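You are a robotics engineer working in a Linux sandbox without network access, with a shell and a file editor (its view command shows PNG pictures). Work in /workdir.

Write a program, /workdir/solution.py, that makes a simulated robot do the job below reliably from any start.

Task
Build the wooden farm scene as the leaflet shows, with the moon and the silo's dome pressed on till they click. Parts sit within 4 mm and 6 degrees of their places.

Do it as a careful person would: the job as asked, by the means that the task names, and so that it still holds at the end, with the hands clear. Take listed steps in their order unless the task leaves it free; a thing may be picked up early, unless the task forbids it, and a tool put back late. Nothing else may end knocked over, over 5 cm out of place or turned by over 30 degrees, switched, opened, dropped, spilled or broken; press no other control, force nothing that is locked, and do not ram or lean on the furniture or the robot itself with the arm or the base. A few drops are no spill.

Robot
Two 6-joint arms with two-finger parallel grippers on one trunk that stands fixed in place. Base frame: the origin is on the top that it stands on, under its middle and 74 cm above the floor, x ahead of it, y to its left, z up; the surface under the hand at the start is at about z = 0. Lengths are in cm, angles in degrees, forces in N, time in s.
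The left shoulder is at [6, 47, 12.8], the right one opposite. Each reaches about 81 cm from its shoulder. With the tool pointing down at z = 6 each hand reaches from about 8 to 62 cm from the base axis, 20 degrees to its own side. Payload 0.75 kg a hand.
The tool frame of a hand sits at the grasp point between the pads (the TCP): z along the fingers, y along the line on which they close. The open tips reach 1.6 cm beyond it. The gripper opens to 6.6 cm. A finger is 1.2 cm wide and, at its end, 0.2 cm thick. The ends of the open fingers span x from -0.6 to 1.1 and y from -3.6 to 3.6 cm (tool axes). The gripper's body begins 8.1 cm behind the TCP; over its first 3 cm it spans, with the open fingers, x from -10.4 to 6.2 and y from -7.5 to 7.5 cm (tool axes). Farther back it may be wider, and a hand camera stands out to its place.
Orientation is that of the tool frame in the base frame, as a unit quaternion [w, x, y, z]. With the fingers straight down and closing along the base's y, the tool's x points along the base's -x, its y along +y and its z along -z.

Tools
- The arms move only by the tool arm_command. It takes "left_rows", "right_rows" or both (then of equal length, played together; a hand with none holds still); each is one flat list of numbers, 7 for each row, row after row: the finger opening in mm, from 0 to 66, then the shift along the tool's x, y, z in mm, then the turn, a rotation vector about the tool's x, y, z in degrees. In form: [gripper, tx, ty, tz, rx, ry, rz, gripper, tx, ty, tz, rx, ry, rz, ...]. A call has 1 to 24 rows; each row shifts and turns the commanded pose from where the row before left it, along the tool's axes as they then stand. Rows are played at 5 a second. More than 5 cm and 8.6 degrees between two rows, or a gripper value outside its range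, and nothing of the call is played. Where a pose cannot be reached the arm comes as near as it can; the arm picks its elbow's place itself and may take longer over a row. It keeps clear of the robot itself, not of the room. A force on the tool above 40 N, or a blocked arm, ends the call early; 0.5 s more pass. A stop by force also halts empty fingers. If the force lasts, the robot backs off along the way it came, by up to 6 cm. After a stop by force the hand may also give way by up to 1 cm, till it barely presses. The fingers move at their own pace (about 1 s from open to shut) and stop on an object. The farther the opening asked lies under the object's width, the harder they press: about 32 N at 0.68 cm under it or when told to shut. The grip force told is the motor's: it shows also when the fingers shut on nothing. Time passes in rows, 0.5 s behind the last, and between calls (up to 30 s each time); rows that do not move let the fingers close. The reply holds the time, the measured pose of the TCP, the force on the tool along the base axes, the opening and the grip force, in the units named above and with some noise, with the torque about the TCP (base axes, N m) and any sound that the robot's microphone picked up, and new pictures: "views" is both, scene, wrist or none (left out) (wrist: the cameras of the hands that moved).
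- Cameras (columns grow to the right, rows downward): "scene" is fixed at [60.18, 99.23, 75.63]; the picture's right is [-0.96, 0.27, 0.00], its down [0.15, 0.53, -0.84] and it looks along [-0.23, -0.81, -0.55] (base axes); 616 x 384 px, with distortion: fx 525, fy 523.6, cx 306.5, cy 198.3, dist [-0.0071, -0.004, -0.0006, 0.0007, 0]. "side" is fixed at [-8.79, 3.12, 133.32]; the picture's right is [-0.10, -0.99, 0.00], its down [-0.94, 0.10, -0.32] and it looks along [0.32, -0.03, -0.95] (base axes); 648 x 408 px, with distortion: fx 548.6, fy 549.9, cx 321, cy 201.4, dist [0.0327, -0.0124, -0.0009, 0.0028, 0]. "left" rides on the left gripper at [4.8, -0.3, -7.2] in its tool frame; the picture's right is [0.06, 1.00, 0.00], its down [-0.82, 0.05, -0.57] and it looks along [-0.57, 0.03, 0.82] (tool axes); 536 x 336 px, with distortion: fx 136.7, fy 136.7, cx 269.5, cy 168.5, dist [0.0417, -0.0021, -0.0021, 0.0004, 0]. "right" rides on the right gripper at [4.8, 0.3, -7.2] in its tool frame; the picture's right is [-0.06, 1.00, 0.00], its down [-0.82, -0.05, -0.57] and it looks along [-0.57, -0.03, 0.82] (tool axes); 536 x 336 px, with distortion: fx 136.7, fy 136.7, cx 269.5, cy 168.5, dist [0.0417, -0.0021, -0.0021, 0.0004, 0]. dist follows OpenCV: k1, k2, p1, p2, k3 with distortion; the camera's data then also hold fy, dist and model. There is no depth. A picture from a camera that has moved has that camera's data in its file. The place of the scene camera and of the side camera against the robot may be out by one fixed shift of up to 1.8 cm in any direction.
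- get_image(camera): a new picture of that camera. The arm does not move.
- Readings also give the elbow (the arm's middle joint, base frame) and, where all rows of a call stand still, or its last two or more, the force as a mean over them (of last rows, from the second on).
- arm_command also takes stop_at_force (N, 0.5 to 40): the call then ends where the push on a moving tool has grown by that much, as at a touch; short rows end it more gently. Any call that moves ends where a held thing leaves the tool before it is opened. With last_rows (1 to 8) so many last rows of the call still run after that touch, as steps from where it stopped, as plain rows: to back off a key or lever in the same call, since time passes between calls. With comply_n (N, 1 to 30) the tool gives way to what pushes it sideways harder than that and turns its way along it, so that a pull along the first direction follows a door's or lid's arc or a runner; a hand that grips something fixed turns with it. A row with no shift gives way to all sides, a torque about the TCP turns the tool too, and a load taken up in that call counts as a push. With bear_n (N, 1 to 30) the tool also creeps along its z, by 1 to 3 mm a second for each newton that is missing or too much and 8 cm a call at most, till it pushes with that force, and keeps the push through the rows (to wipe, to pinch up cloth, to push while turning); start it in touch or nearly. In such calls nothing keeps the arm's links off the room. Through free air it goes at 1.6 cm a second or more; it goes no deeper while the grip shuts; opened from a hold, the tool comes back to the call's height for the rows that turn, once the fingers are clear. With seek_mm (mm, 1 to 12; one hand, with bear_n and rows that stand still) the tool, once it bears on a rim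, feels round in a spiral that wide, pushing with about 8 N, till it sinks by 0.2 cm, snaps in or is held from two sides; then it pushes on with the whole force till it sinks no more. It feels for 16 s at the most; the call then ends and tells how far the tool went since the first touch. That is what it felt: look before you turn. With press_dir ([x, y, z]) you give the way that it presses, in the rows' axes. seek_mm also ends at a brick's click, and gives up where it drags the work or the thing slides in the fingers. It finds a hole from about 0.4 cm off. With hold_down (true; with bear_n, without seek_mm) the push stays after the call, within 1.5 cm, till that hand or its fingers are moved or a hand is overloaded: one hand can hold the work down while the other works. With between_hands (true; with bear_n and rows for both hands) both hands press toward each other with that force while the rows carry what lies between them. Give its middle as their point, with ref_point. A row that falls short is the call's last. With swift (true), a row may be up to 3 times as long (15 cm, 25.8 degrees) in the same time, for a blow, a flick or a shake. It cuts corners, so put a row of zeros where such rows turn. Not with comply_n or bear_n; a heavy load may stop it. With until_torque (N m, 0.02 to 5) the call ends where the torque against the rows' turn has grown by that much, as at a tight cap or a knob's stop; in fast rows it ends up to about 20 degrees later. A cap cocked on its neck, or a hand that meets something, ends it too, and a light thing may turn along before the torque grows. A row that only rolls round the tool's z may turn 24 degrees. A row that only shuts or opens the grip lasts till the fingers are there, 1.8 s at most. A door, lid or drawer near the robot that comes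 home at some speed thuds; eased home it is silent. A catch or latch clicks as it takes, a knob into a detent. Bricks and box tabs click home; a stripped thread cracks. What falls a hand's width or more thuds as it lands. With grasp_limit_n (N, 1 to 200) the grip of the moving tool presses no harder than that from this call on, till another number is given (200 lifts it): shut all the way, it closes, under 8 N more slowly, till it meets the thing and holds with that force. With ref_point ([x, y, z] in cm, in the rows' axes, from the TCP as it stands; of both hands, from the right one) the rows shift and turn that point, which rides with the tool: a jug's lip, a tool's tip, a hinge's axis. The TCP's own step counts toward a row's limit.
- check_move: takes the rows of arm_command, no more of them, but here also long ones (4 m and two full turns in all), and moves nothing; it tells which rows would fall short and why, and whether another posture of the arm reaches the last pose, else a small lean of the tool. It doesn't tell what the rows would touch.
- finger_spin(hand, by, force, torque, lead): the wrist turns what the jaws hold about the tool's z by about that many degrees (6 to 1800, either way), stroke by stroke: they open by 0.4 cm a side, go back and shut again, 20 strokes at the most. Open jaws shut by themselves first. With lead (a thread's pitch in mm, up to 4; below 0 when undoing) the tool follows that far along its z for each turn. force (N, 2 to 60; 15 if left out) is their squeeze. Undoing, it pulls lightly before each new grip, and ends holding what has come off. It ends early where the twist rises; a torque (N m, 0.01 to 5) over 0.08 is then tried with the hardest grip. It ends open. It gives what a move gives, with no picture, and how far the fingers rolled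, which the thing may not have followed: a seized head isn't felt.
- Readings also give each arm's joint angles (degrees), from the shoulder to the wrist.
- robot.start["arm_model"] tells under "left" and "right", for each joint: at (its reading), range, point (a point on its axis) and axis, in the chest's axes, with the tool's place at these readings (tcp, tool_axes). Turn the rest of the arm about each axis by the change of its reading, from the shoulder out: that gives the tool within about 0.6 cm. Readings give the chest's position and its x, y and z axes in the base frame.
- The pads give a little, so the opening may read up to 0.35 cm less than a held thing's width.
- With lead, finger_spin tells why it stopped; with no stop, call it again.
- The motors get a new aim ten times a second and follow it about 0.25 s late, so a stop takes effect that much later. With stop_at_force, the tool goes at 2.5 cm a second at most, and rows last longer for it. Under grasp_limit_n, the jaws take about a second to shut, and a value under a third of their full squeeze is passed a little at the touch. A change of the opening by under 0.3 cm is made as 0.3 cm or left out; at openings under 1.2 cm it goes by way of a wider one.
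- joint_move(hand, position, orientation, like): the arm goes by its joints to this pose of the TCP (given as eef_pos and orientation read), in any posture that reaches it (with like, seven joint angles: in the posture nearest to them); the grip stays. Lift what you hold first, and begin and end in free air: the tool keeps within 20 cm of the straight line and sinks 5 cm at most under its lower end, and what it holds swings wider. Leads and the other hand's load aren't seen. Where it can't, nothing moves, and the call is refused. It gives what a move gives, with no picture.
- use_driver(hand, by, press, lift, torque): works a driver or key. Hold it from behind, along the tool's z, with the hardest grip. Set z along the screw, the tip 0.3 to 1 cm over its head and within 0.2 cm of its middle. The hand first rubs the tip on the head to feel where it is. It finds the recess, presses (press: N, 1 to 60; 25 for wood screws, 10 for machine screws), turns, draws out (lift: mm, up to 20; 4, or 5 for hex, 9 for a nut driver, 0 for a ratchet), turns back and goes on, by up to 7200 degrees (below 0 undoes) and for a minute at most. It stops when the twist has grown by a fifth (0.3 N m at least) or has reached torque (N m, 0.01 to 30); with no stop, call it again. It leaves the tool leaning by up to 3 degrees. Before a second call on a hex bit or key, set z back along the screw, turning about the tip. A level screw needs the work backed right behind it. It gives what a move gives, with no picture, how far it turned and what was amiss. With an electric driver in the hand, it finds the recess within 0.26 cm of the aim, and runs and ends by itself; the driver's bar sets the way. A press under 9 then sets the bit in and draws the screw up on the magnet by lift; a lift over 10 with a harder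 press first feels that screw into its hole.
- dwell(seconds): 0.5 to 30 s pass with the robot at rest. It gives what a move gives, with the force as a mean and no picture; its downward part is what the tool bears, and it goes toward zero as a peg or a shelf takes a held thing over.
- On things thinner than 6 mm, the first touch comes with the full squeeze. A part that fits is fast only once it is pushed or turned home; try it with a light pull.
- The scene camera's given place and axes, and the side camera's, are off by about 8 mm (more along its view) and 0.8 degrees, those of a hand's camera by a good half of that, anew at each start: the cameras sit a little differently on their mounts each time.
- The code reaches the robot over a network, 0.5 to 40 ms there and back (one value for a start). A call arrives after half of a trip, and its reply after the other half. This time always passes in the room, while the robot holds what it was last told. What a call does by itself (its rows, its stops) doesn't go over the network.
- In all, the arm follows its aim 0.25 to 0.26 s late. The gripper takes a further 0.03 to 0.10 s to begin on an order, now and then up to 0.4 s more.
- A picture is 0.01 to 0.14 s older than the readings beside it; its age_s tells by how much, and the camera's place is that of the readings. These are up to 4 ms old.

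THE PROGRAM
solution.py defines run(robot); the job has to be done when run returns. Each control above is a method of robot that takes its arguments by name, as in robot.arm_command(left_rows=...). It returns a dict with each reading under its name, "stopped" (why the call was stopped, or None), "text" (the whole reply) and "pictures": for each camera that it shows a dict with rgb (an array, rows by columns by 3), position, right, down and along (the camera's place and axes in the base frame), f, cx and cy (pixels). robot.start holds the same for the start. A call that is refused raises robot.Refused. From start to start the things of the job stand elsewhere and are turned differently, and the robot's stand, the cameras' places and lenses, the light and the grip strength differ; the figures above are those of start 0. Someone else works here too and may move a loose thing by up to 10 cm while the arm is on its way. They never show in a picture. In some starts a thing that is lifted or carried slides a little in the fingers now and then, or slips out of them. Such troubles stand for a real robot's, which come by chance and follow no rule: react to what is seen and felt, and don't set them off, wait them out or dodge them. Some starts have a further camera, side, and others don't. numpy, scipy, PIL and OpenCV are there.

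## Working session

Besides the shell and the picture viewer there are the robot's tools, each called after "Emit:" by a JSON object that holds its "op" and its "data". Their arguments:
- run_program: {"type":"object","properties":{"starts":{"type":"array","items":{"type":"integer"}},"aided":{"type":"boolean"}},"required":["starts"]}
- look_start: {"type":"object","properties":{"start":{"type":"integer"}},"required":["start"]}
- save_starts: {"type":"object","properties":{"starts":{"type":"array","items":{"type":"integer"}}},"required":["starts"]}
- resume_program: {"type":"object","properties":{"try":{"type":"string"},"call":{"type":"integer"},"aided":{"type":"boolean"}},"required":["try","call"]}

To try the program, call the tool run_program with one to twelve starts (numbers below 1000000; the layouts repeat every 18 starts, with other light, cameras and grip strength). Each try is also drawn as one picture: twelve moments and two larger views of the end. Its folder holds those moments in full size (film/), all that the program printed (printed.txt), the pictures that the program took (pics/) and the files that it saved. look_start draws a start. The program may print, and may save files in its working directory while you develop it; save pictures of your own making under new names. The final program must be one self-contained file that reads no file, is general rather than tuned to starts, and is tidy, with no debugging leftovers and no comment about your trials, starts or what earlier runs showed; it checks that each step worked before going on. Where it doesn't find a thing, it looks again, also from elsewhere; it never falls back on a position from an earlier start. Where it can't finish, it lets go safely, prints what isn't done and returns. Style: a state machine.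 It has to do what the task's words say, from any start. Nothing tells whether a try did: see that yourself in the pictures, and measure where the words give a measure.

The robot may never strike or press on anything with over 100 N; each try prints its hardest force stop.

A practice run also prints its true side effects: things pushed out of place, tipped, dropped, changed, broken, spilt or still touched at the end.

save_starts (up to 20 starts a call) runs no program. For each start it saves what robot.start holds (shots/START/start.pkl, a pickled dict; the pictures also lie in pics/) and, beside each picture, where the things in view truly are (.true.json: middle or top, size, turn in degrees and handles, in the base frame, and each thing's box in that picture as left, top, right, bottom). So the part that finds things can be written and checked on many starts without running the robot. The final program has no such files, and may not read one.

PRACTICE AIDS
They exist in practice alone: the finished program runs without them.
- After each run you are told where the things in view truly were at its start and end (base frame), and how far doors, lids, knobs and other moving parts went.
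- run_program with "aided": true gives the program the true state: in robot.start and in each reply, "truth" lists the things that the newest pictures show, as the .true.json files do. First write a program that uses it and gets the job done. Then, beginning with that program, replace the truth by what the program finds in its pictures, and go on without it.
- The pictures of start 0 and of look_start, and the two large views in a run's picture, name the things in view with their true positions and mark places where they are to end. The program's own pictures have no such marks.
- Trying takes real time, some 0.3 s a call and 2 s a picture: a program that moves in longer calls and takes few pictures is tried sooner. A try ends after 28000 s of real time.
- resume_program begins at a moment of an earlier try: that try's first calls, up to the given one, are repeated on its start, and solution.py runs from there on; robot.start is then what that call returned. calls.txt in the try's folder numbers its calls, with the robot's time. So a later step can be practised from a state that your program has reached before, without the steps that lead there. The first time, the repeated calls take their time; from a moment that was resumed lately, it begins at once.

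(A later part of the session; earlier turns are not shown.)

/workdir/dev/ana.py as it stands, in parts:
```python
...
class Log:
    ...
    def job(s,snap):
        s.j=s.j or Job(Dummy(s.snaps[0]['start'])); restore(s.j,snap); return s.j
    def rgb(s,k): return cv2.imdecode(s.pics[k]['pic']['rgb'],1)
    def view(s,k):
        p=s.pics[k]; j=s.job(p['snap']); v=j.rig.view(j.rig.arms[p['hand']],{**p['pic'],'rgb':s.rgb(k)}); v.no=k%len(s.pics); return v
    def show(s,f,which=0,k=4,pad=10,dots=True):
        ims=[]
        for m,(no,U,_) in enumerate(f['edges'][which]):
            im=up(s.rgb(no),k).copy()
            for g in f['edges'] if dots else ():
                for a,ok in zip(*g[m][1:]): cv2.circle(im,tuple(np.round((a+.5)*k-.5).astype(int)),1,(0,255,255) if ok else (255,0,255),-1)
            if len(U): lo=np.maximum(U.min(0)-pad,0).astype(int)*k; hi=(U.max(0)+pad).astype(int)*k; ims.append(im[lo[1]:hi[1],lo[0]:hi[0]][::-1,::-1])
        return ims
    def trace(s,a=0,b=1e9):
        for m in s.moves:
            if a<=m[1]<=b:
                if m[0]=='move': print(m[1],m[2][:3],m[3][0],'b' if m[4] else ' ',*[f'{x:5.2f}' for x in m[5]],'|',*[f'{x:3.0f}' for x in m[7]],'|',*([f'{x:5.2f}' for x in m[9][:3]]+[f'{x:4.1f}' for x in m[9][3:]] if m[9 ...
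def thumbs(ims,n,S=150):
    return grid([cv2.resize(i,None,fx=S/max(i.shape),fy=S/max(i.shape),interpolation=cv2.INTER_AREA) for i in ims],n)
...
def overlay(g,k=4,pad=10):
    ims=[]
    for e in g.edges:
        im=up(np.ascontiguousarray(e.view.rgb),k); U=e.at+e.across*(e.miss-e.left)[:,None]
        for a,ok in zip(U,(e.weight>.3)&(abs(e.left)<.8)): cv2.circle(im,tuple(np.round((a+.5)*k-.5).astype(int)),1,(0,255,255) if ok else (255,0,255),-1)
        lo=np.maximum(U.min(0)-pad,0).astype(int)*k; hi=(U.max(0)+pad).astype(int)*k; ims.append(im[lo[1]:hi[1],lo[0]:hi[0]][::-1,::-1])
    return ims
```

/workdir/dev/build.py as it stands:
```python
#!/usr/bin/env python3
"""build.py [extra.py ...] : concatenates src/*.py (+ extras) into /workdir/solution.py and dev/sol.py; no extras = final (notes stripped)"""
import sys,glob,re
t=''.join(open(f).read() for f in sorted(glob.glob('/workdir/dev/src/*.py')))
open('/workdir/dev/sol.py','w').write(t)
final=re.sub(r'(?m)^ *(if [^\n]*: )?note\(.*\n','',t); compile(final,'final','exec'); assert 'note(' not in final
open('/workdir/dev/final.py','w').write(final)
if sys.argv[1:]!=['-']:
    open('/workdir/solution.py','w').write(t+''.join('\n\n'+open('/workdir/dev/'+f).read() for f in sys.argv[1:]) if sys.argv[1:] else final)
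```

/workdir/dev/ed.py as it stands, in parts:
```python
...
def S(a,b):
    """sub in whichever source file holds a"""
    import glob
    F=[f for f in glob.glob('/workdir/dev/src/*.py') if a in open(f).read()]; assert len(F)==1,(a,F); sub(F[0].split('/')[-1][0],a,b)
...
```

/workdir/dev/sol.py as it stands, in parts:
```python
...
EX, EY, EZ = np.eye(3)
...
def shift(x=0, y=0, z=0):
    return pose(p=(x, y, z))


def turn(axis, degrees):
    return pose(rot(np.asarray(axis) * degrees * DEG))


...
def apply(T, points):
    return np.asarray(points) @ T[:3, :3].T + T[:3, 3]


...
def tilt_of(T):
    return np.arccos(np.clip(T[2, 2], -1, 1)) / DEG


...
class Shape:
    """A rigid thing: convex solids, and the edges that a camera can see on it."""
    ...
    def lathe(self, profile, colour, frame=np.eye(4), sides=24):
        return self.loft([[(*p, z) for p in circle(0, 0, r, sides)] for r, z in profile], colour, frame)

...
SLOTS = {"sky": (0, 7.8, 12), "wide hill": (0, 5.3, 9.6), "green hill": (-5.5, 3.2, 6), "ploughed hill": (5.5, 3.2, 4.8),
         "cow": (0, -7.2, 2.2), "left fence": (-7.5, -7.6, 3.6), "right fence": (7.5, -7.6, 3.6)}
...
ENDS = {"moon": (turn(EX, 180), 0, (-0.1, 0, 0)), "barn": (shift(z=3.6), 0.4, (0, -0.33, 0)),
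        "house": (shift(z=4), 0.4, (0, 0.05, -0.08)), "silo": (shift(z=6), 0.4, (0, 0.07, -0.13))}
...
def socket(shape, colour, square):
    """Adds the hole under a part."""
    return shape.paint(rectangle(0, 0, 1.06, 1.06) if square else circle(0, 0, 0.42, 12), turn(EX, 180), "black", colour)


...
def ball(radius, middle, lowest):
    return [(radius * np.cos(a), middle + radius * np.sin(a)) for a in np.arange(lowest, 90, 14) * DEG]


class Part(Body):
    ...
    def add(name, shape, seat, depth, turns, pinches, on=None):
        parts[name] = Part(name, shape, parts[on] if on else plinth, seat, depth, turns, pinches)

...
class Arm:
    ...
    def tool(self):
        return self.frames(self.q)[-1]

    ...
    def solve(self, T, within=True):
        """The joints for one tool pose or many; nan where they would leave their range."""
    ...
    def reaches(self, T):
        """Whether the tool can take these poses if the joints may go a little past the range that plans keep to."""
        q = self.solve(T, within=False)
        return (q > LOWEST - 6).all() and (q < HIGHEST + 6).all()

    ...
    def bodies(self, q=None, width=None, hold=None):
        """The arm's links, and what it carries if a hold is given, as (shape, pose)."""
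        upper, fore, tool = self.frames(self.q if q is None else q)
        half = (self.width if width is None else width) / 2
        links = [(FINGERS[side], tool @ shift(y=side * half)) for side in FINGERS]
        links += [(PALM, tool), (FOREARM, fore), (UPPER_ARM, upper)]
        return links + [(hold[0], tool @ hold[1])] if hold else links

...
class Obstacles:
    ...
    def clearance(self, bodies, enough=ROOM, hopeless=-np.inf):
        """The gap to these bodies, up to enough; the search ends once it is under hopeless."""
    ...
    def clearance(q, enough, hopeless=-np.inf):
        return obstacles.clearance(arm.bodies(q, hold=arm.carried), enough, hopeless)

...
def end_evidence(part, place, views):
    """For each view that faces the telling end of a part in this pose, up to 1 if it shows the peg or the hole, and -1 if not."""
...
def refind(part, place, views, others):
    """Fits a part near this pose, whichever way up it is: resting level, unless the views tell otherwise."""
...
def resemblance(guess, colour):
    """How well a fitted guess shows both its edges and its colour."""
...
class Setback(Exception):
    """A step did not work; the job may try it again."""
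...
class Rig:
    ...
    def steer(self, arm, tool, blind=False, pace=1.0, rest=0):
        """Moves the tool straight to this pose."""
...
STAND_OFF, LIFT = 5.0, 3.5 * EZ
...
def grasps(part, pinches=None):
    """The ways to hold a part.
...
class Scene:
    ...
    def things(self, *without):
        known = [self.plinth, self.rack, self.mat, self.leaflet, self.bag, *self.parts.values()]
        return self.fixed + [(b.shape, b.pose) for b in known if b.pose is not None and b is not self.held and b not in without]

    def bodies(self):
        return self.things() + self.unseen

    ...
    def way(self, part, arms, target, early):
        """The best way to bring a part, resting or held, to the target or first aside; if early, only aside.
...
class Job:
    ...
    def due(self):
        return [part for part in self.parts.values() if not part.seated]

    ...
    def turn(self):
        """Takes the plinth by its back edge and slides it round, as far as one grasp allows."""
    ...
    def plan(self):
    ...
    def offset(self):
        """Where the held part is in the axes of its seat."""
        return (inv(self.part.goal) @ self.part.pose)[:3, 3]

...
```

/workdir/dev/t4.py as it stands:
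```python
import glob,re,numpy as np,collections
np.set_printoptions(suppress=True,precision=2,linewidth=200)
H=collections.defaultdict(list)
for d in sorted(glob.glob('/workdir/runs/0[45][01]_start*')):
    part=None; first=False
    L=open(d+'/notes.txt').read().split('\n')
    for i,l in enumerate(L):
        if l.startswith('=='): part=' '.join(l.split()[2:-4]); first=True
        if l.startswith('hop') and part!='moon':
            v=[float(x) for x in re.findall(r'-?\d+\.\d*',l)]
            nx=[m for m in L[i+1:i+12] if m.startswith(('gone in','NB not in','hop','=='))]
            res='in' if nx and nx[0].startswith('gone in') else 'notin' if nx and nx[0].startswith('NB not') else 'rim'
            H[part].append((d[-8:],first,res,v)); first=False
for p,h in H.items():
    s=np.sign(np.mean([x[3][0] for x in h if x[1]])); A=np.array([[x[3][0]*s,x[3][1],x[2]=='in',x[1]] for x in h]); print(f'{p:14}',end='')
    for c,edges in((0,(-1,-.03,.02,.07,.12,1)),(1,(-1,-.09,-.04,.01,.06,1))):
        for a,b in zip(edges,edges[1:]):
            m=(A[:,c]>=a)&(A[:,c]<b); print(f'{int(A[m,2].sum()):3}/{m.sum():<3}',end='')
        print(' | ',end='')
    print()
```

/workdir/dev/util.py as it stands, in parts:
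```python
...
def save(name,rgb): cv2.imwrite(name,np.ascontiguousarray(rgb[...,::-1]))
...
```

Emit:
{"op": "run_program", "data": {"starts": [130,118,122,116]}}

```text
start 130: the program ran to its end; ended at 1374 s after 1017 calls; force stops 1, the hardest at 45 N; side effects: none; picture: runs/054_start130/film.png
truly, at the start (base frame, cm): farm plinth middle [30.0, -2.0, 2.5], turned -90.0 degrees; night sky panel middle [46.6, 25.0, 8.4], turned -90.0 degrees; wide hill middle [39.5, 25.0, 5.3], turned -90.0 degrees; dark green hill middle [33.0, 31.5, 3.7], turned -90.0 degrees; ploughed hill middle [33.0, 18.5, 3.4], turned -90.0 degrees; picket fence middle [26.5, 31.0, 2.6], turned -90.0 degrees; picket fence middle [26.5, 20.0, 2.6], turned -90.0 degrees; wooden cow middle [20.0, 25.4, 3.0], turned -90.0 degrees; tall fir middle [46.3, 0.8, 5.0], turned 27.0 degrees; short fir middle [32.2, -43.0, 3.4], turned 9.0 degrees; short fir middle [51.0, -31.5, 3.4], turned -61.0 degrees; autumn tree middle [43.9, -39.1, 3.3], turned 171.0 degrees; wooden barn middle [38.4, -20.2, 2.8], turned -132.0 degrees; barn roof middle [28.0, -22.0, 2.1], turned -90.0 degrees; wooden house middle [40.6, -27.4, 3.0], turned -70.0 degrees; house roof middle [24.8, -35.5, 2.1], turned -18.0 degrees
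truly, at the end (base frame, cm): farm plinth middle [30.0, -2.0, 2.5], turned -90.0 degrees; night sky panel middle [37.4, -1.9, 9.7], turned -90.0 degrees; wide hill middle [35.3, -2.0, 6.6], turned -90.0 degrees; dark green hill middle [33.2, 3.5, 5.0], turned -90.0 degrees; ploughed hill middle [33.2, -7.4, 4.7], turned -90.0 degrees; picket fence middle [26.5, 31.0, 2.6], turned -90.0 degrees; picket fence middle [26.5, 20.0, 2.6], turned -90.0 degrees; wooden cow middle [20.0, 25.4, 3.0], turned -90.0 degrees; tall fir middle [46.3, 0.8, 5.0], turned 27.0 degrees; short fir middle [32.2, -43.0, 3.4], turned 9.0 degrees; short fir middle [51.0, -31.5, 3.4], turned -61.0 degrees; autumn tree middle [43.9, -39.1, 3.3], turned 171.0 degrees; wooden barn middle [29.2, 4.3, 5.4], turned -90.0 degrees; barn roof middle [29.2, 4.3, 8.3], turned -91.0 degrees; wooden house middle [28.6, -7.1, 5.6], turned -90.0 degrees; house roof middle [28.6, -7.1, 8.7], turned 90.0 degrees

start 118: the program ran to its end; ended at 1696 s after 1180 calls; force stops 2, the hardest at 41 N; side effects: none; picture: runs/054_start118/film.png
truly, at the start (base frame, cm): farm plinth middle [35.0, 3.0, 2.5], turned -90.0 degrees; night sky panel middle [51.6, 30.0, 8.4], turned -90.0 degrees; wide hill middle [44.5, 30.0, 5.3], turned -90.0 degrees; dark green hill middle [38.0, 36.5, 3.7], turned -90.0 degrees; ploughed hill middle [38.0, 23.5, 3.4], turned -90.0 degrees; picket fence middle [31.5, 36.0, 2.6], turned -90.0 degrees; picket fence middle [31.5, 25.0, 2.6], turned -90.0 degrees; wooden cow middle [25.0, 30.4, 3.0], turned -90.0 degrees; tall fir middle [50.0, -5.0, 5.0], turned 71.0 degrees; short fir middle [40.5, -33.4, 4.0], turned 156.0 degrees; short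 fir middle [62.7, -31.4, 1.2], turned 67.0 degrees; autumn tree middle [48.8, -34.1, 3.3], turned 120.0 degrees; wooden barn middle [52.5, 13.0, 2.8], turned 161.0 degrees; barn roof middle [33.0, -17.0, 2.1], turned -90.0 degrees; wooden house middle [34.0, -34.7, 3.0], turned 53.0 degrees; house roof middle [19.2, -22.8, 1.7], turned 90.0 degrees
truly, at the end (base frame, cm): farm plinth middle [34.9, 2.9, 2.5], turned -90.0 degrees; night sky panel middle [42.3, 2.9, 9.7], turned -90.0 degrees; wide hill middle [40.2, 2.9, 6.6], turned -90.0 degrees; dark green hill middle [38.1, 8.5, 5.0], turned -90.0 degrees; ploughed hill middle [38.1, -2.6, 4.7], turned -90.0 degrees; picket fence middle [31.5, 36.0, 2.6], turned -90.0 degrees; picket fence middle [31.5, 25.0, 2.6], turned -90.0 degrees; wooden cow middle [25.0, 30.3, 3.0], turned -90.0 degrees; tall fir middle [50.0, -5.0, 5.0], turned 71.0 degrees; short fir middle [40.5, -33.4, 4.0], turned 156.0 degrees; short fir middle [62.7, -31.4, 1.2], turned 67.0 degrees; autumn tree middle [48.8, -34.1, 3.3], turned 120.0 degrees; wooden barn middle [34.1, 9.1, 5.4], turned -89.0 degrees; barn roof middle [33.0, -17.0, 2.1], turned -90.0 degrees; wooden house middle [33.5, -2.3, 5.6], turned -91.0 degrees; house roof middle [33.4, -3.4, 9.1], turned 88.0 degrees
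Stopped because no hand can bring the dome to its place. Not done: dome, barn roof, tall fir, left fir, right fir, autumn tree, cow, left fence, right fence.

start 122: the program ran to its end; ended at 2120 s after 1446 calls; force stops 0; side effects: none; picture: runs/054_start122/film.png
truly, at the start (base frame, cm): farm plinth middle [38.2, 2.9, 2.5], turned -5.0 degrees; night sky panel middle [51.6, 30.0, 8.4], turned -90.0 degrees; wide hill middle [44.5, 30.0, 5.3], turned -90.0 degrees; dark green hill middle [38.0, 36.5, 3.7], turned -90.0 degrees; ploughed hill middle [38.0, 23.5, 3.4], turned -90.0 degrees; picket fence middle [31.5, 36.0, 2.6], turned -90.0 degrees; picket fence middle [31.5, 25.0, 2.6], turned -90.0 degrees; wooden cow middle [25.0, 30.4, 3.0], turned -90.0 degrees; tall fir middle [46.7, -16.3, 5.0], turned 118.0 degrees; short fir middle [51.4, -19.4, 4.0], turned -153.0 degrees; short fir middle [50.4, -31.8, 4.0], turned -134.0 degrees; autumn tree middle [52.2, -36.7, 3.3], turned -136.0 degrees; wooden barn middle [41.1, -14.7, 2.8], turned -60.0 degrees; barn roof middle [32.9, -15.6, 2.1], turned -27.0 degrees; wooden house middle [37.5, -33.5, 3.0], turned 162.0 degrees; house roof middle [26.4, -25.9, 2.1], turned -110.0 degrees
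truly, at the end (base frame, cm): farm plinth middle [31.7, 2.0, 2.5], turned -90.0 degrees; night sky panel middle [39.1, 2.0, 9.7], turned -90.0 degrees; wide hill middle [37.0, 2.0, 6.6], turned -90.0 degrees; dark green hill middle [34.9, 7.5, 5.0], turned -90.0 degrees; ploughed hill middle [34.9, -3.5, 4.7], turned -90.0 degrees; picket fence middle [31.5, 36.0, 2.6], turned -90.0 degrees; picket fence middle [31.5, 25.0, 2.6], turned -90.0 degrees; wooden cow middle [25.0, 30.4, 3.0], turned -90.0 degrees; tall fir middle [46.7, -16.3, 5.0], turned 118.0 degrees; short fir middle [51.4, -19.4, 4.0], turned -153.0 degrees; short fir middle [50.4, -31.8, 4.0], turned -134.0 degrees; autumn tree middle [52.2, -36.7, 3.3], turned -136.0 degrees; wooden barn middle [30.9, 8.1, 5.4], turned -90.0 degrees; barn roof middle [31.0, 8.1, 8.3], turned 90.0 degrees; wooden house middle [30.3, -3.2, 5.6], turned -90.0 degrees; house roof middle [30.3, -3.2, 8.7], turned -90.0 degrees

start 116: the program ran to its end; ended at 1465 s after 1054 calls; force stops 6, the hardest at 48 N; side effects: none; picture: runs/054_start116/film.png
truly, at the start (base frame, cm): farm plinth middle [35.2, 3.5, 2.5], turned -90.0 degrees; night sky panel middle [52.0, 30.5, 8.4], turned -90.0 degrees; wide hill middle [44.8, 30.5, 5.3], turned -90.0 degrees; dark green hill middle [38.4, 37.0, 3.7], turned -90.0 degrees; ploughed hill middle [38.3, 24.0, 3.4], turned -90.0 degrees; picket fence middle [31.9, 36.5, 2.6], turned -90.0 degrees; picket fence middle [31.8, 25.5, 2.6], turned -90.0 degrees; wooden cow middle [25.3, 30.9, 3.0], turned -90.0 degrees; tall fir middle [49.6, -6.6, 5.0], turned 150.0 degrees; short fir middle [44.9, -19.1, 4.0], turned 76.0 degrees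; short fir middle [47.8, -37.9, 3.4], turned 116.0 degrees; autumn tree middle [37.9, -37.7, 2.7], turned 13.0 degrees; wooden barn middle [52.3, 11.0, 2.8], turned -18.0 degrees; barn roof middle [19.3, -17.7, 1.8], turned 144.0 degrees; wooden house middle [56.3, -31.9, 2.8], turned 21.0 degrees; house roof middle [30.6, -35.1, 2.1], turned -76.0 degrees
truly, at the end (base frame, cm): farm plinth middle [35.3, 3.5, 2.5], turned -90.0 degrees; night sky panel middle [42.7, 3.4, 9.7], turned -90.0 degrees; wide hill middle [40.6, 3.5, 6.6], turned -90.0 degrees; dark green hill middle [38.5, 9.0, 5.0], turned -90.0 degrees; ploughed hill middle [38.5, -2.0, 4.7], turned -90.0 degrees; picket fence middle [31.9, 36.5, 2.6], turned -90.0 degrees; picket fence middle [31.8, 25.5, 2.6], turned -90.0 degrees; wooden cow middle [25.4, 30.9, 3.0], turned -90.0 degrees; tall fir middle [49.6, -6.6, 5.0], turned 150.0 degrees; short fir middle [44.9, -19.1, 4.0], turned 76.0 degrees; short fir middle [47.8, -37.9, 3.4], turned 116.0 degrees; autumn tree middle [37.9, -37.7, 2.7], turned 13.0 degrees; wooden barn middle [34.5, 9.7, 5.4], turned -90.0 degrees; barn roof middle [19.3, -17.7, 1.8], turned 144.0 degrees; wooden house middle [33.9, -1.7, 5.6], turned -91.0 degrees; house roof middle [33.9, -1.7, 8.7], turned -90.0 degrees
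Stopped because the left arm was stopped on its way. Not done: dome, barn roof, tall fir, left fir, right fir, autumn tree, cow, left fence, right fence.
```

```bash
cd /workdir/dev; for s in 130 118 122 116; do echo "--- $s"; grep -n "FLIP\|noflip\|STOPPED\|SETBACK\|SKIP\|== HAND_OVER\|== SET_DOWN" ../runs/054_start$s/notes.txt | sed 's/  */ /g; s/ cpu.*//' | cut -c1-120; done
```

```text
--- 130
52:SETBACK PICK moon the moon is not where it was 
58:SETBACK LOCATE moon the moon is not where it was 
68:== SET_DOWN moon call 212
83:NB FLIP moon False 17 [ 12. -10. 0.]
85:STOPPED 270 stopped in row 3 (right hand): the force on the tool passed its limit at 45 N (the readings are from afte
86:SETBACK RECOVER moon the right arm was stopped on its way 
92:SETBACK LOCATE moon the moon is not where it was 
93:SKIP moon
136:== HAND_OVER ploughed hill call 395
277:NB FLIP house roof True 4 [ 3. -25. 0.]
283:SETBACK LOCATE house roof the house roof is not where it was 
318:NB noflip dome
357:NB FLIP barn roof True 4 [ 12. -25. 0.]
--- 118
55:NB FLIP moon False 17 [18. -4. 0.]
57:STOPPED 214 stopped in row 3 (right hand): the force on the tool passed its limit at 41 N (the readings are from afte
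58:SETBACK RECOVER moon the right arm was stopped on its way 
60:STOPPED 221 stopped in row 4 (right hand): the force on the tool passed its limit at 41 N (the readings are from afte
61:SETBACK RECOVER moon the right arm was stopped on its way 
67:SETBACK LOCATE moon the moon is not where it was 
131:== HAND_OVER ploughed hill call 430
266:SETBACK LOCATE house roof the house roof is not where it was 
276:NB noflip house roof
302:NB FLIP dome False 13 [18. -7. 0.]
308:SETBACK LOCATE dome the dome is not where it was 
344:SETBACK INSERT dome the dome has shifted in the fingers 
350:SETBACK LOCATE dome the dome is not where it was 
364:== HAND_OVER dome call 1096
380:SETBACK INSERT dome the dome has shifted in the fingers 
388:SETBACK PLAN dome no hand can bring the dome to its place 
--- 122
49:== SET_DOWN barn call 169
87:NB noflip moon
138:== HAND_OVER ploughed hill call 424
193:SETBACK LOCATE house the house is not where it was 
298:NB FLIP house roof True 4 [ 6. -28. 0.]
335:NB FLIP dome False 15 [15. -7. 0.]
341:SETBACK LOCATE dome the dome is not where it was 
346:SETBACK SURVEY dome the dome is not found 
351:SETBACK SURVEY dome the dome is not found 
356:SETBACK SURVEY dome the dome is not found 
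361:SETBACK SURVEY dome the dome is not found 
362:SKIP dome
371:NB FLIP barn roof False 13 [12. -7. 0.]
377:SETBACK LOCATE barn roof the barn roof is not where it was 
387:== HAND_OVER barn roof call 1368
--- 116
54:NB FLIP moon False 15 [18. -7. 0.]
56:STOPPED 214 stopped in row 2 (right hand): the force on the tool passed its limit at 40 N (the readings are from afte
57:SETBACK RECOVER moon the right arm was stopped on its way 
59:STOPPED 221 stopped in row 3 (right hand): the force on the tool passed its limit at 43 N (the readings are from afte
60:SETBACK RECOVER moon the right arm was stopped on its way 
62:STOPPED 228 stopped in row 4 (right hand): the force on the tool passed its limit at 48 N (the readings are from afte
63:SETBACK RECOVER moon the right arm was stopped on its way 
65:STOPPED 234 stopped in row 3 (right hand): the force on the tool passed its limit at 40 N (the readings are from afte
66:SETBACK RECOVER moon the right arm was stopped on its way 
68:STOPPED 241 stopped in row 2 (right hand): the force on the tool passed its limit at 46 N (the readings are from afte
69:SETBACK RECOVER moon the right arm was stopped on its way 
70:SKIP moon
108:== HAND_OVER ploughed hill call 342
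252:NB FLIP house roof True 4 [ 9. -22. 0.]
258:SETBACK LOCATE house roof the house roof is not where it was 
293:NB FLIP dome False 12 [18. 2. 0.]
299:SETBACK LOCATE dome the dome is not where it was 
305:SETBACK LOCATE dome the dome is not where it was 
335:SETBACK INSERT dome the dome has shifted in the fingers 
344:== SET_DOWN dome call 938
381:STOPPED 1037 stopped in row 1 (left hand): the force on the tool passed its limit at 40 N (the readings are from aft
382:SETBACK INSERT dome the left arm was stopped on its way 
```

```bash
cd /workdir/dev; sed -n '255,392p' ../runs/054_start118/notes.txt | grep -v "^stick\|^pq" | sed 's/  */ /g; s/ cpu.*//; s/\[ /[/g' | cut -c1-125
```

```text
gone in [0.01 0.05 -0.02] 0.06 0.57
== RELEASE barn call 750
== CHECK barn call 758
measure 0.84 [-0.05 0.05 -0.05 -0.17 0.2 -0.98] 0.89 [-0.1 0.06 -0.01 0.1 0.28 0.05]
CHECK 0.84 [0.02 0.06 -0.05] 0.08 1.07
== CHOOSE barn call 760
== LOCATE house roof call 760
located 0.02 [-0.04 0.13 0.01 0. 0.01 -0.03]
around 0.78
SETBACK LOCATE house roof the house roof is not where it was 
== RECOVER house roof call 770
plinth 0.83 0.83 [0.06 -0.05 -0.02 -0.42 0. 0.18]
== LOCATE house roof call 772
located 0.75 [-0.01 -0. -0. 0.06 -0.14 0.03]
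== PLAN house roof call 778
plan right right False 1.88 (0, 0, 1.3)
== PICK house roof call 778
again 0.85 93.37 100.50 [-0.02 -0.02 0. -0.03 -0.14 0.05]
grip 3.52 [0.02 0.03 0.12 0.3 -0.05 -0.35]
NB noflip house roof
== CARRY house roof call 795
== INSERT house roof call 799
in hand 0.56 157.50 [0.03 0.02 -0.04 -0.04 -0. 0.07]
measure 0.56 [0.02 0.03 -0.03 -0.49 0.15 -0.36] 0.81 [-0.02 0.01 0.11 -0.34 0.23 -0.55]
hop [0.08 0.03 0.14] [-0.06 0. -0.8 ]
in hand 0.69 150.25 [-0.07 -0.01 0.08 0.18 1.6 0.43]
measure 0.70 [0.02 0.01 -0.08 -0.38 -0.02 0.09] 0.89 [-0.04 -0.01 -0.06 0. -0.06 0.1 ]
gone in [-0.02 0.03 0.08] 0.08 1.20
== RELEASE house roof call 820
== CHECK house roof call 828
measure 0.74 [-0.05 -0.1 0.02 0.46 0.59 0.63] 0.84 [0.01 -0. 0. 0.02 -0.02 -0.04]
CHECK 0.74 [-0.01 0.01 0.08] 0.08 0.51
== CHOOSE house roof call 830
== LOCATE dome call 830
located 0.91 [-0.02 0.03 -0. -0.04 -0.01 0.08]
== PLAN dome call 841
plan right right False 2.80 (0, 0, 0.7)
== PICK dome call 841
again 0.92 44.87 48.00 [-0.03 -0.06 0.05 -0.2 -0.24 0.12]
grip 2.71 [-0.02 0.04 0.03 -0.1 -0.15 -0.04]
NB FLIP dome False 13 [18. -7. 0.]
== RECOVER dome call 866
plinth 0.79 0.79 [-0.08 -0.04 -0.07 0.23 0.58 0.12]
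== LOCATE dome call 876
located 0.01 [-0.01 -0.02 0.01 0. -0. -0.11]
around 0.57
SETBACK LOCATE dome the dome is not where it was 
== RECOVER dome call 885
plinth 0.77 0.77 [0.04 0.11 -0.02 0.04 -0.08 -0.01]
== LOCATE dome call 887
== SURVEY dome call 887
found dome 0.74 3 [24.56 -4.54 0.93] 1
== CHOOSE dome call 896
== LOCATE dome call 896
located 0.58 [-0.21 -0.06 0.07 1.05 -0.58 2.64]
== PLAN dome call 902
plan left left False 1.99 (0, 0, 0.7)
== PICK dome call 902
again 0.58 22.84 42.00 [0.06 -0.14 -0. -0.12 -0.03 -0.66]
grip 2.86 [-0.02 0.09 0.12 0.17 -0.28 -0.09]
== CARRY dome call 921
== INSERT dome call 926
in hand 0.49 65.00 [0.2 0.04 0.07 -0.37 -13.26 0.07]
measure 0.49 [0. 0.04 -0. -0.39 -0.08 0.05] 0.81 [-0.08 0.07 0.04 0.07 0.39 -0.1 ]
hop [-0.05 0.15 0.73] [-0.7 0.04 -1.1 ]
in hand 0.61 40.00 [-0.68 -0.03 -1.16 0.19 0.84 -0. ]
measure 0.58 [-0. 0.01 0.01 -0.03 0.02 -0.02] 0.75 [0.03 0.02 -0.01 0.11 0.07 0.18]
NB not in [-1.63 -0.04 0.65] 1.78 1.90
in hand 0.61 39.00 [0.01 -0.01 -0.03 -0. 0.06 0.02]
measure 0.57 [-0.01 0. 0.01 0.01 0.07 -0. ] 0.53 [0.15 -0.19 0.04 1.22 0.75 0.46]
hop [-0.04 0.03 0.75] [-0.48 0.46 0.32]
in hand 0.72 42.00 [0.16 -0.01 -0.44 -0.07 -10.83 -0. ]
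measure 0.72 [0. -0.01 -0. -0.08 0.03 -0.02] 0.78 [-0.14 0.22 0.02 -0.8 -0.58 0.07]
SETBACK INSERT dome the dome has shifted in the fingers 
== RECOVER dome call 960
plinth 0.84 0.84 [-0.05 0.02 -0.03 0.06 0.15 -0.18]
== LOCATE dome call 970
located 0.24 [0.01 0.02 -0.54 -0.1 -3.7 -1.81]
around 0.55
SETBACK LOCATE dome the dome is not where it was 
== RECOVER dome call 980
plinth 0.83 0.83 [-0.03 -0.01 -0.01 -0.06 -0.01 0.1 ]
== LOCATE dome call 982
== SURVEY dome call 982
found dome 0.47 22 [32.46 1.64 5.46] 164
== CHOOSE dome call 1072
== LOCATE dome call 1072
located 0.45 [-0.01 -0.16 -0.15 1.74 -3.47 0.18]
== PLAN dome call 1078
plan left right False 11.66 (0, 0, 0.7)
== PICK dome call 1078
again 0.43 16.47 40.00 [-0.02 0.05 0.03 -0.01 -0.13 -0.04]
grip 2.83 [-0.11 0.02 0.08 0.07 0.08 0.1 ]
== HAND_OVER dome call 1096
in hand 0.61 68.00 [-0.33 0.01 -0.27 -0.07 12.78 0.02]
again 0.70 25.30 37.00 [0.04 -0.17 0.02 -0.04 -0.04 -0.04]
grip 2.83 [0.01 -0.05 0.21 -0.22 0.19 0.11]
== CARRY dome call 1129
== INSERT dome call 1133
in hand 0.57 69.00 [-0.32 -0.04 0.27 0.22 -1.99 -0.06]
measure 0.58 [0.03 -0.03 -0.03 0.23 -0.03 -0.01] 0.64 [-0.08 -0.01 -0. 0.02 -0.24 -0.54]
hop [0.1 0.16 0.73] [0.08 0.3 0.5 ]
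in hand 0.62 69.00 [0.07 0.04 0.07 -0.27 -5.5 -0.08]
measure 0.56 [0.13 0.06 -0.2 -0.41 -0.06 -0.04] 0.63 [0.04 -0. -0.03 0.05 -0.04 -0.12]
SETBACK INSERT dome the dome has shifted in the fingers 
== RECOVER dome call 1147
plinth 0.71 0.71 [-0.1 -0.02 -0.02 0.28 0.26 0.14]
== EXAMINE dome call 1149
in hand 0.59 62.00 [0.06 0.02 -0.05 -0.16 -0.05 -0.02]
examined 0.11 0 2
== PLAN dome call 1155
SETBACK PLAN dome no hand can bring the dome to its place 
== GIVE_UP dome call 1155
plinth 0.73 0.73 [-0. 0.04 -0.01 -0.02 0.1 -0.07]
down [0.09 0.11 -0.2 ]
down [0.11 0.09 -0.36]
```

```bash
cd /workdir/dev; sed -n '293,392p' ../runs/054_start116/notes.txt | grep -v "^stick\|^pq\|^plinth\|^measure" | sed 's/  */ /g; s/ cpu.*//; s/\[ /[/g' | cut -c1-105; cat > t1.py <<'E'
from ana import *
ims=[]
for r,cs in(('054_start118',(841,902,1078)),('054_start116',None)):
    L=Log(r); seen={}
    for f in L.fits:
        if f['part']=='dome' and f['by'] in('<genexpr>','refind'): seen[f['calls']]=f
    print(list(seen))
    for c in cs or list(seen)[-3:]: ims+=L.show(seen[c],dots=False,pad=10)[:2]
save('o.png',thumbs(ims,6,170))
E
python3 t1.py
```

```text
NB FLIP dome False 12 [18. 2. 0.]
== RECOVER dome call 832
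== LOCATE dome call 842
located 0.01 [0. 0.03 0.01 -0. 0. 0.04]
around 0.79
SETBACK LOCATE dome the dome is not where it was 
== RECOVER dome call 853
== LOCATE dome call 855
located 0.44 [0.11 -0. -0.04 1.05 0.14 -0.47]
around 0.44
SETBACK LOCATE dome the dome is not where it was 
== RECOVER dome call 864
== LOCATE dome call 866
== SURVEY dome call 866
found dome 0.63 3 [18.76 -8.67 0.55] 1
== CHOOSE dome call 875
== LOCATE dome call 875
located 0.47 [-0.02 0.14 -0.02 1.25 -0.05 1.69]
== PLAN dome call 881
plan right right False 2.74 (0, 0, 0.7)
== PICK dome call 881
again 0.59 38.61 49.00 [-0.02 -0.05 0.01 0.11 0.05 -0.13]
grip 2.91 [0.11 -0.01 -0.04 -0.37 0.14 0.14]
== CARRY dome call 899
== INSERT dome call 904
in hand 0.58 57.00 [0. -0.03 0. 0.21 0.09 -0.06]
hop [-0.04 -0.06 0.76] [-0.49 0.14 0.47]
in hand 0.53 54.00 [-0.18 0. -0.06 0.01 15.62 0. ]
hop [0. 0.01 0.69] [-0.1 -0.04 0.66]
in hand 0.77 64.00 [-0.23 -0.02 0.09 0.09 11.56 -0.04]
SETBACK INSERT dome the dome has shifted in the fingers 
== RECOVER dome call 929
== EXAMINE dome call 931
in hand 0.76 55.00 [-0.09 -0.02 0.13 0.1 -0.31 -0.04]
examined 0.17 0 2
== PLAN dome call 938
plan right right True 4.77 (0, 0, 0.7)
== SET_DOWN dome call 938
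down [0.05 -0.23 -0.42]
== CHOOSE dome call 953
== LOCATE dome call 953
located 0.62 [0.02 0.01 0.01 -0.01 0.01 0.03]
== PLAN dome call 963
plan left left False 1.94 (0, 0, 0.7)
== PICK dome call 963
again 0.61 32.52 53.00 [-0.03 0.03 0.04 -0.07 0.05 0.15]
grip 2.85 [0.03 0.09 0.06 -0.34 -0.07 0.02]
== CARRY dome call 980
== INSERT dome call 984
in hand 0.66 59.00 [-0.36 -0.01 0.4 0.02 3.81 -0.01]
hop [-0.01 -0.06 0.34] [0.17 0. -1.3 ]
in hand 0.67 33.00 [-0.26 0.01 -2.09 -0.02 -4.1 -0.05]
NB not in [0.22 -0.1 1.54] 1.57 4.97
in hand 0.70 34.00 [-0.01 0. 0.02 0.01 -0.21 0.01]
hop [0.07 -0.01 0.79] [0.06 -0.02 0.77]
in hand 0.70 37.00 [-0.01 0.02 0.01 0.1 -0.21 -0.06]
hop [0.03 0.01 0.76] [0.01 0.02 0.78]
in hand 0.72 37.00 [-0.01 0.01 0.01 0.06 -0.19 -0.02]
STOPPED 1037 stopped in row 1 (left hand): the force on the tool passed its limit at 40 N (the readings a
SETBACK INSERT dome the left arm was stopped on its way 
== GIVE_UP dome call 1037
== FINISH dome call 1047
[841, 885, 902, 980, 1072, 1078]
[807, 853, 864, 881, 963]
```

View /workdir/dev/o.png

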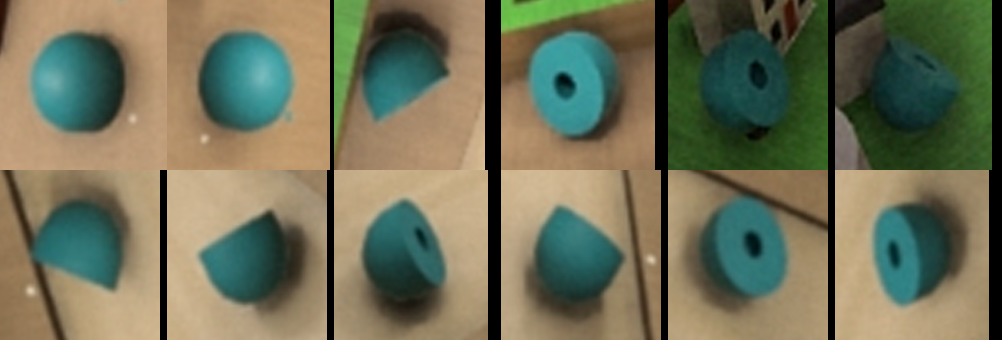

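```bash
cd /workdir/dev; cat > t1.py <<'E'
from ana import *
L=Log('054_start116')
for s in L.snaps:
    if s['state']=='RECOVER' and s['part']=='moon':
        j=L.job(s); a=j.rig.arms['right']; O=Obstacles(j.scene.things(j.part)); print(s['calls'],a.tool[:3,3],a.tool[:3,2],[round(O.clearance([b],9,-9),1) for b in a.bodies()])
L.trace(984,1002); L.trace(1030,1038)
j=L.job([s for s in L.snaps if s['state']=='GIVE_UP'][-1]); a=j.rig.arms['left']; print(a.tool[:3,2],a.q)
for n,p in j.parts.items():
    if p is not j.part:
        c=[round(Obstacles([(p.shape,p.pose)]).clearance([b],3,-9),1) for b in a.bodies()]
        if min(c)<1: print(n,c)
print([round(Obstacles(j.rig.arms['right'].bodies()).clearance([b],9,-9),1) for b in a.bodies()])
E
python3 t1.py | sed 's/np.float64//g'; cat src/e_rig.py | sed -n 1,125p
```

```text
214 [ 13.75 -14.17  14.42] [0.65 0.7  0.31] [(8.7), 9, (0.5), (4.3), 9]
221 [ 12.92 -16.08  14.65] [0.67 0.66 0.34] [9, 9, (0.5), (3.5), 9]
228 [ 12.19 -17.75  14.89] [0.68 0.63 0.37] [9, 9, (0.5), (2.8), 9]
234 [ 12.03 -18.81  15.04] [0.7  0.6  0.39] [9, 9, (0.5), (2.6), 9]
984 CAR l   -0.05 -0.01 -0.17 |   1  -2   4 | -0.05  0.02  2.17  0.1 -0.1 165.2
986 INS r   -0.70 -0.00 -0.59 |  -2  -8   2 |
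987 INS r    0.10  0.03  0.11 |  -3  -8   1 |
990 INS l   -0.02 -0.04  0.09 |   9 -15   2 | -0.04 -0.07  1.36  0.1 -0.0 164.9
991 INS l   -0.15 -0.03 -0.20 |   5  -7  10 | -0.15  0.01  1.35  0.2 -0.2 164.9
992 INS l   -0.02  0.03 -0.05 |   4  -7  10 | -0.05  0.01  1.06  0.2 -0.3 165.0
993 INS l   -0.03  0.03 -0.15 |   1   1   7 | -0.03  0.03  1.07  0.3 -0.5 165.1
994 INS l   -0.04  0.03 -0.14 |   1  -2   8 | -0.03  0.03  1.07  0.3 -0.5 165.1
995 INS l   -0.06  0.04 -0.13 |   4  -8  15 | -0.05  0.04  1.06  0.7 -0.4 165.1
996 INS l   -0.05  0.03 -0.13 |   5  -8  15 | -0.04  0.05  1.05  0.7 -0.7 165.1
997 INS l   -0.02  0.00 -0.12 |   2  -1  11 | -0.04  0.01  1.04  0.9 -0.9 165.1
998 INS l    0.01 -0.03 -0.13 |  -2   4   9 | -0.01 -0.06  1.04  0.8 -0.7 165.1
999 INS l   -0.00 -0.02 -0.12 |  -0   1  14 | -0.01 -0.06  1.04  0.8 -0.7 165.1
1000 INS l b -0.02  0.10 -0.37 |   3  -5  19 |  0.02  0.05  0.91  0.8 -1.3 165.3
1001 INS l b -0.00  0.14 -0.39 |   4  -6  19 |  0.05  0.08  0.73  1.1 -1.5 165.1
1002 INS l b  0.00  0.12 -0.32 |   4  -7  18 |  0.05  0.07  0.46  1.0 -1.6 165.0
1032 INS l    0.04  0.08  0.02 |  -7  10  15 |  0.03 -0.03  1.43  0.1 -0.1 164.8
1033 INS l    0.04  0.08 -0.28 |  -6   5  22 |  0.03 -0.03  1.43  0.2 -0.6 164.8
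1034 INS l    0.02  0.05 -0.39 |   2  -5  28 |  0.03 -0.04  1.42  0.2 -0.5 165.1
1035 INS l b -0.00 -0.01 -0.49 |   1  -7  36 |  0.02 -0.05  1.41  0.2 -1.0 165.2
1036 INS l b -0.01 -0.02 -0.69 |   2  -5  38 |  0.01 -0.07  1.42  0.3 -1.4 165.4
1037 INS l b  0.00  0.00  0.00 |   2  -5   5 |  0.02 -0.04  1.44  0.2 -1.5 165.4
[ 0.12  0.03 -0.99] [57.42 33.14 64.5  -6.88 79.96 74.4 ]
silo [(-0.1), (-0.0), 3, 3, 3]
[(4.7), (3.0), (2.4), (7.5), 9]


# ---------------------------------------------------------------- moving and looking

class Setback(Exception):
    """A step did not work; the job may try it again."""


def camera_pose(picture):
    u, _, v = np.linalg.svd(np.array([picture["right"], picture["down"], picture["along"]]).T)
    return pose(u @ v, picture["position"])


def heading(azimuth, slant):
    """A direction that leans by slant from straight down toward azimuth."""
    return turn(EZ, azimuth)[:3, :3] @ turn(EY, -slant)[:3, :3] @ -EZ


SIGHT = turn(EY, -10)
GAZES = np.array([turn(EZ, azimuth) @ turn(EY, 180 - slant) @ turn(EZ, roll) for slant in (0, 15, 30, 42, 54, 66, 78, 90)
                  for azimuth in range(0, 360, 15 if slant > 20 else 45 if slant else 360) for roll in range(0, 360, 20)])


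class Rig:
    """The two arms, their cameras and the ways to move them. surroundings() lists what stands about."""

    def __init__(self, robot, surroundings):
        self.robot, self.surroundings = robot, surroundings
        self.arms = {hand: Arm(hand, robot.start) for hand in HANDS}
        self.heard = False
        for hand, arm in self.arms.items():
            arm.mount = arm.given_mount = inv(arm.told) @ camera_pose(robot.start["pictures"][hand])
            arm.tint = np.zeros(3)
            robot.joint_move(hand=hand, position=robot.start[hand + "_eef_pos"], orientation=robot.start[hand + "_orientation"])

    def other(self, arm):
        return self.arms[OTHER[arm.hand]]

    def obstacles(self, arm):
        other = self.other(arm)
        return Obstacles(self.surroundings() + other.bodies(hold=other.carried))

    def command(self, arm, rows):
        """Plays rows; tells whether all of them were played as given."""
        reply = self.robot.arm_command(**{arm.hand + "_rows": [float(v) for row in rows for v in row]})
        self.heard |= "snap" in reply["text"]
        for each in self.arms.values():
            each.read(reply)
        whole = not (reply["stopped"] or "out of reach" in reply["text"])
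        if not whole:
            arm.take_aim(arm.motors)
            arm.meant = arm.q
        return whole

    def play(self, arm, aims, pace=3.5, rest=1):
        """Leads the motors through these aims, with at most pace cm to a row."""
        rows, passed = [], []
        for start, end in zip([arm.aim] + aims, aims):
            count, excess = 0, 1.1
            while excess > 1:
                count = int(count * excess) + 1
                joints = np.linspace(start, end, count + 1)
                poses = [arm.frames(q)[-1] for q in joints]
                steps = np.array([gap(inv(a) @ b, np.eye(4)) for a, b in zip(poses, poses[1:])])
                excess = max(norm(steps[:, :3]).max(), norm(steps[:, 3:]).max() / (2.3 * DEG), np.abs(end - start).max() / count / 3) / pace
            rows += [[10 * arm.opening, *(10 * step[:3]), *(step[3:] / DEG)] for step in steps]
            passed += list(joints[1:])
        rows += [[10 * arm.opening, 0, 0, 0, 0, 0, 0]] * rest
        passed += [passed[-1] if passed else arm.aim] * rest
        for k in range(0, len(rows), 24):
            for aim in passed[k:k + 24]:
                arm.take_aim(aim)
            if not self.command(arm, rows[k:k + 24]):
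                return False
        return True

    def follow(self, arm, path, blind=False, pace=3.5, rest=0):
        """Leads the joints along path, allowing for sag and friction; if blind, the lag that they have is not made up for."""
        start = arm.meant if blind else arm.q
        sag, drag, aims = arm.aim - arm.drag - start, arm.drag, []
        for a, b in zip([start, *path], path):
            drag, before = np.where(np.abs(b - a) > 0.04 + 0.15 * arm.friction, arm.friction * np.sign(b - a), drag), drag
            aims += [q + sag + drag for q in ((a, b) if np.abs(drag - before).max() > 0.3 else (b,))]
        arm.meant = path[-1]
        if not self.play(arm, aims, pace, rest):
            raise Setback(f"the {arm.hand} arm was stopped on its way")

    def steer(self, arm, tool, blind=False, pace=1.0, rest=0):
        """Moves the tool straight to this pose."""
        start = arm.frames(arm.meant if blind else arm.q)[-1]
        way = gap(tool, start)
        count = int(max(norm(way[:3]), 15 * norm(way[3:])) / pace) + 1
        poses = np.array([nudge(start, way * (k + 1) / count) for k in range(count)])
        if not arm.reaches(poses):
            raise Setback(f"the {arm.hand} arm cannot reach there")
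        self.follow(arm, arm.solve(poses, within=False), blind, pace + 1, rest)

    def relax(self, arm):
        """Takes back the part of the aim that only presses."""
        self.play(arm, [arm.aim - arm.meant + arm.q], rest=0)
        arm.meant = arm.q

    def grip(self, arm, opening):
        """Moves the fingers, and waits till they are still."""
        opening = float(np.clip(opening, 0, WIDEST))
        if opening != arm.opening:
            arm.opening = opening
            for _ in range(4):
                before = arm.width
                self.play(arm, [], rest=2)
                if abs(arm.width - before) < 0.03:
                    break

    def travel(self, arm, goal, first=True):
        """Takes the arm through free air to these joints, if need be after parking the idle arm; tells whether there was a way."""
        if np.isnan(goal).any():
            return False
        obstacles, other = self.obstacles(arm), self.other(arm)
        path = route(arm, goal, obstacles, ROOM) or route(arm, goal, obstacles, 0.6 * ROOM)
        crowded = not path or Obstacles(other.bodies()).clearance(arm.bodies(goal, hold=arm.carried)) < 1.5
        if crowded and first and other.opening > 0 and not other.parked and self.travel(other, PARKED, False):
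            note("NB parked other")
            return self.travel(arm, goal, False)
        if not path: note("NB hard route", arm.hand)
        path = path or route(arm, goal, obstacles, 0.6 * ROOM, 1) or route(arm, goal, obstacles, 0.4 * ROOM, 2)
```

```bash
cd /workdir/dev; sed -i '/^for p,h in H.items/,$d' t4.py; cat >> t4.py <<'E'
for p,h in H.items():
    print(p,[(x[0],x[3][5]) for x in h if x[3][5]>.25]) if any(x[3][5]>.25 for x in h) else 0
E
python3 t4.py; cat > e1.py <<'E'
from ed import *
S('''        """Opens the hand and backs it out from this pose, or else from where it is."""''','''        """Opens the hand and backs it out, as far as there is room behind it, from this pose or else from where it is."""''')
S('''        for back in (0, 0.5, 1.5, 3, STAND_OFF):
            if arm.reaches(tool @ shift(z=-back)):
                self.rig.steer(arm, tool @ shift(z=-back))''','''        fixed = Obstacles(self.scene.fixed)
        for backed in (tool @ shift(z=-back) for back in (0, 0.5, 1.5, 3, STAND_OFF)):
            if arm.reaches(backed) and fixed.clearance(arm.bodies(arm.solve(backed, within=False))[2:], 0.2) >= 0.2:
                self.rig.steer(arm, backed)''')
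S('''                if home and part.long:''','''                if not home and self.offset[2] > part.depth + 0.5:
                    raise Setback(f"the {part.name} meets something above its place")
                if home and part.long:''')
S('''        self.way = self.scene.way(part, self.arms, target, part is not self.due[0])''','''        afresh = bool(self.scene.held) and self.setbacks[part] > 2 and part.name not in SLOTS
        self.way = self.scene.way(part, self.arms, target, afresh or part is not self.due[0])''')
S('''    def plan(self):
''','''    def plan(self):
        """Chooses hands and grasps. A block that keeps giving trouble in the hand is set down, to be looked at afresh."""
''')
S('PATIENCE = 5','PATIENCE = 7')
S('''    add("dome", Shape().lathe([(1.45, 0)] + ball(1.45, 0.85, 0), "teal"), shift(z=6), 0.7, 24,''','''    add("dome", socket(Shape().lathe([(1.45, 0)] + ball(1.45, 0.85, 0), "teal"), "teal", False), shift(z=6), 0.7, 24,''')
S('''(-0.1, 0, 0)), "barn": (shift(z=3.6), 0.4, (0, -0.33, 0)),
        "house": (shift(z=4), 0.4, (0, 0.05, -0.08)), "silo": (shift(z=6), 0.4, (0, 0.07, -0.13))}''','''(-0.1, 0, 0)), "dome": (turn(EX, 180), 0, (-0.2, 0, 0)),
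        "barn": (shift(z=3.6), 0.4, (0, -0.33, 0)), "house": (shift(z=4), 0.4, (0, 0.05, -0.08)),
        "silo": (shift(z=6), 0.4, (0, 0.07, -0.13))}''')
S('''        flips = 4 if name == "barn" else 2 if name in ENDS else 1
        self.flips = [shift(*self.bulk.centre) @ turn(EX, 360 * k / flips) @ shift(*-self.bulk.centre) for k in range(flips)]''','''        flips = [turn(EX, tilt) for tilt in range(0, 360, 90 if name == "barn" else 180 if name in ENDS else 360)]
        flips += [turn(EZ, yaw) @ turn(EX, tilt) for tilt in (45, 90, 135) for yaw in range(0, 360, 45) if name == "dome"]
        self.flips = [shift(*self.bulk.centre) @ flip @ shift(*-self.bulk.centre) for flip in flips]''')
E
python3 e1.py; python3 build.py -; cat > t1.py <<'E'
from ana import *
import time
ims=[]
for r,cs in(('054_start118',(841,902,1078)),('054_start116',(864,881,963))):
    L=Log(r)
    for c in cs:
        i=[k for k,s in enumerate(L.snaps) if s['calls']==c][0]; a=L.snaps[i-1]; ks=[k for k,p in enumerate(L.pics) if a['calls']<p['calls']<=c]
        views=[L.view(k) for k in ks]
        for v,k in zip(views,ks): v.rgb=L.rgb(k)
        j=L.job(a); p=j.part; t=time.time(); g=refind(p,p.pose,views,j.scene.things(p))
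        print(c,round(g.quality,2),round(resemblance(g,'teal'),2),round(tilt_of(g.pose)),apply(g.pose,(0,0,.85)),end_evidence(p,g.pose,views),round(time.time()-t,1)); ims+=overlay(g)
save('o.png',thumbs(ims,6,170))
E
python3 t1.py
```

```text
green hill [('start100', 1.54)]
barn [('start118', 0.83), ('start118', 0.82), ('start118', 0.85), ('start118', 0.37), ('start118', 0.31), ('start118', 0.39), ('start118', 0.57)]
841 0.92 0.91 0 [ 31.11 -24.31   1.53] 0 0.9
902 0.76 0.76 123 [24.63 -4.48  1.97] 1.0 0.9
1078 0.73 0.73 124 [32.38  1.5   4.43] 1.0 1.1
864 0.71 0.71 126 [18.75 -8.7   1.32] 0 1.0
881 0.8 0.79 127 [18.76 -8.7   1.32] 0 0.9
963 0.73 0.73 44 [18.27 -0.09  1.57] 0 1.3
```

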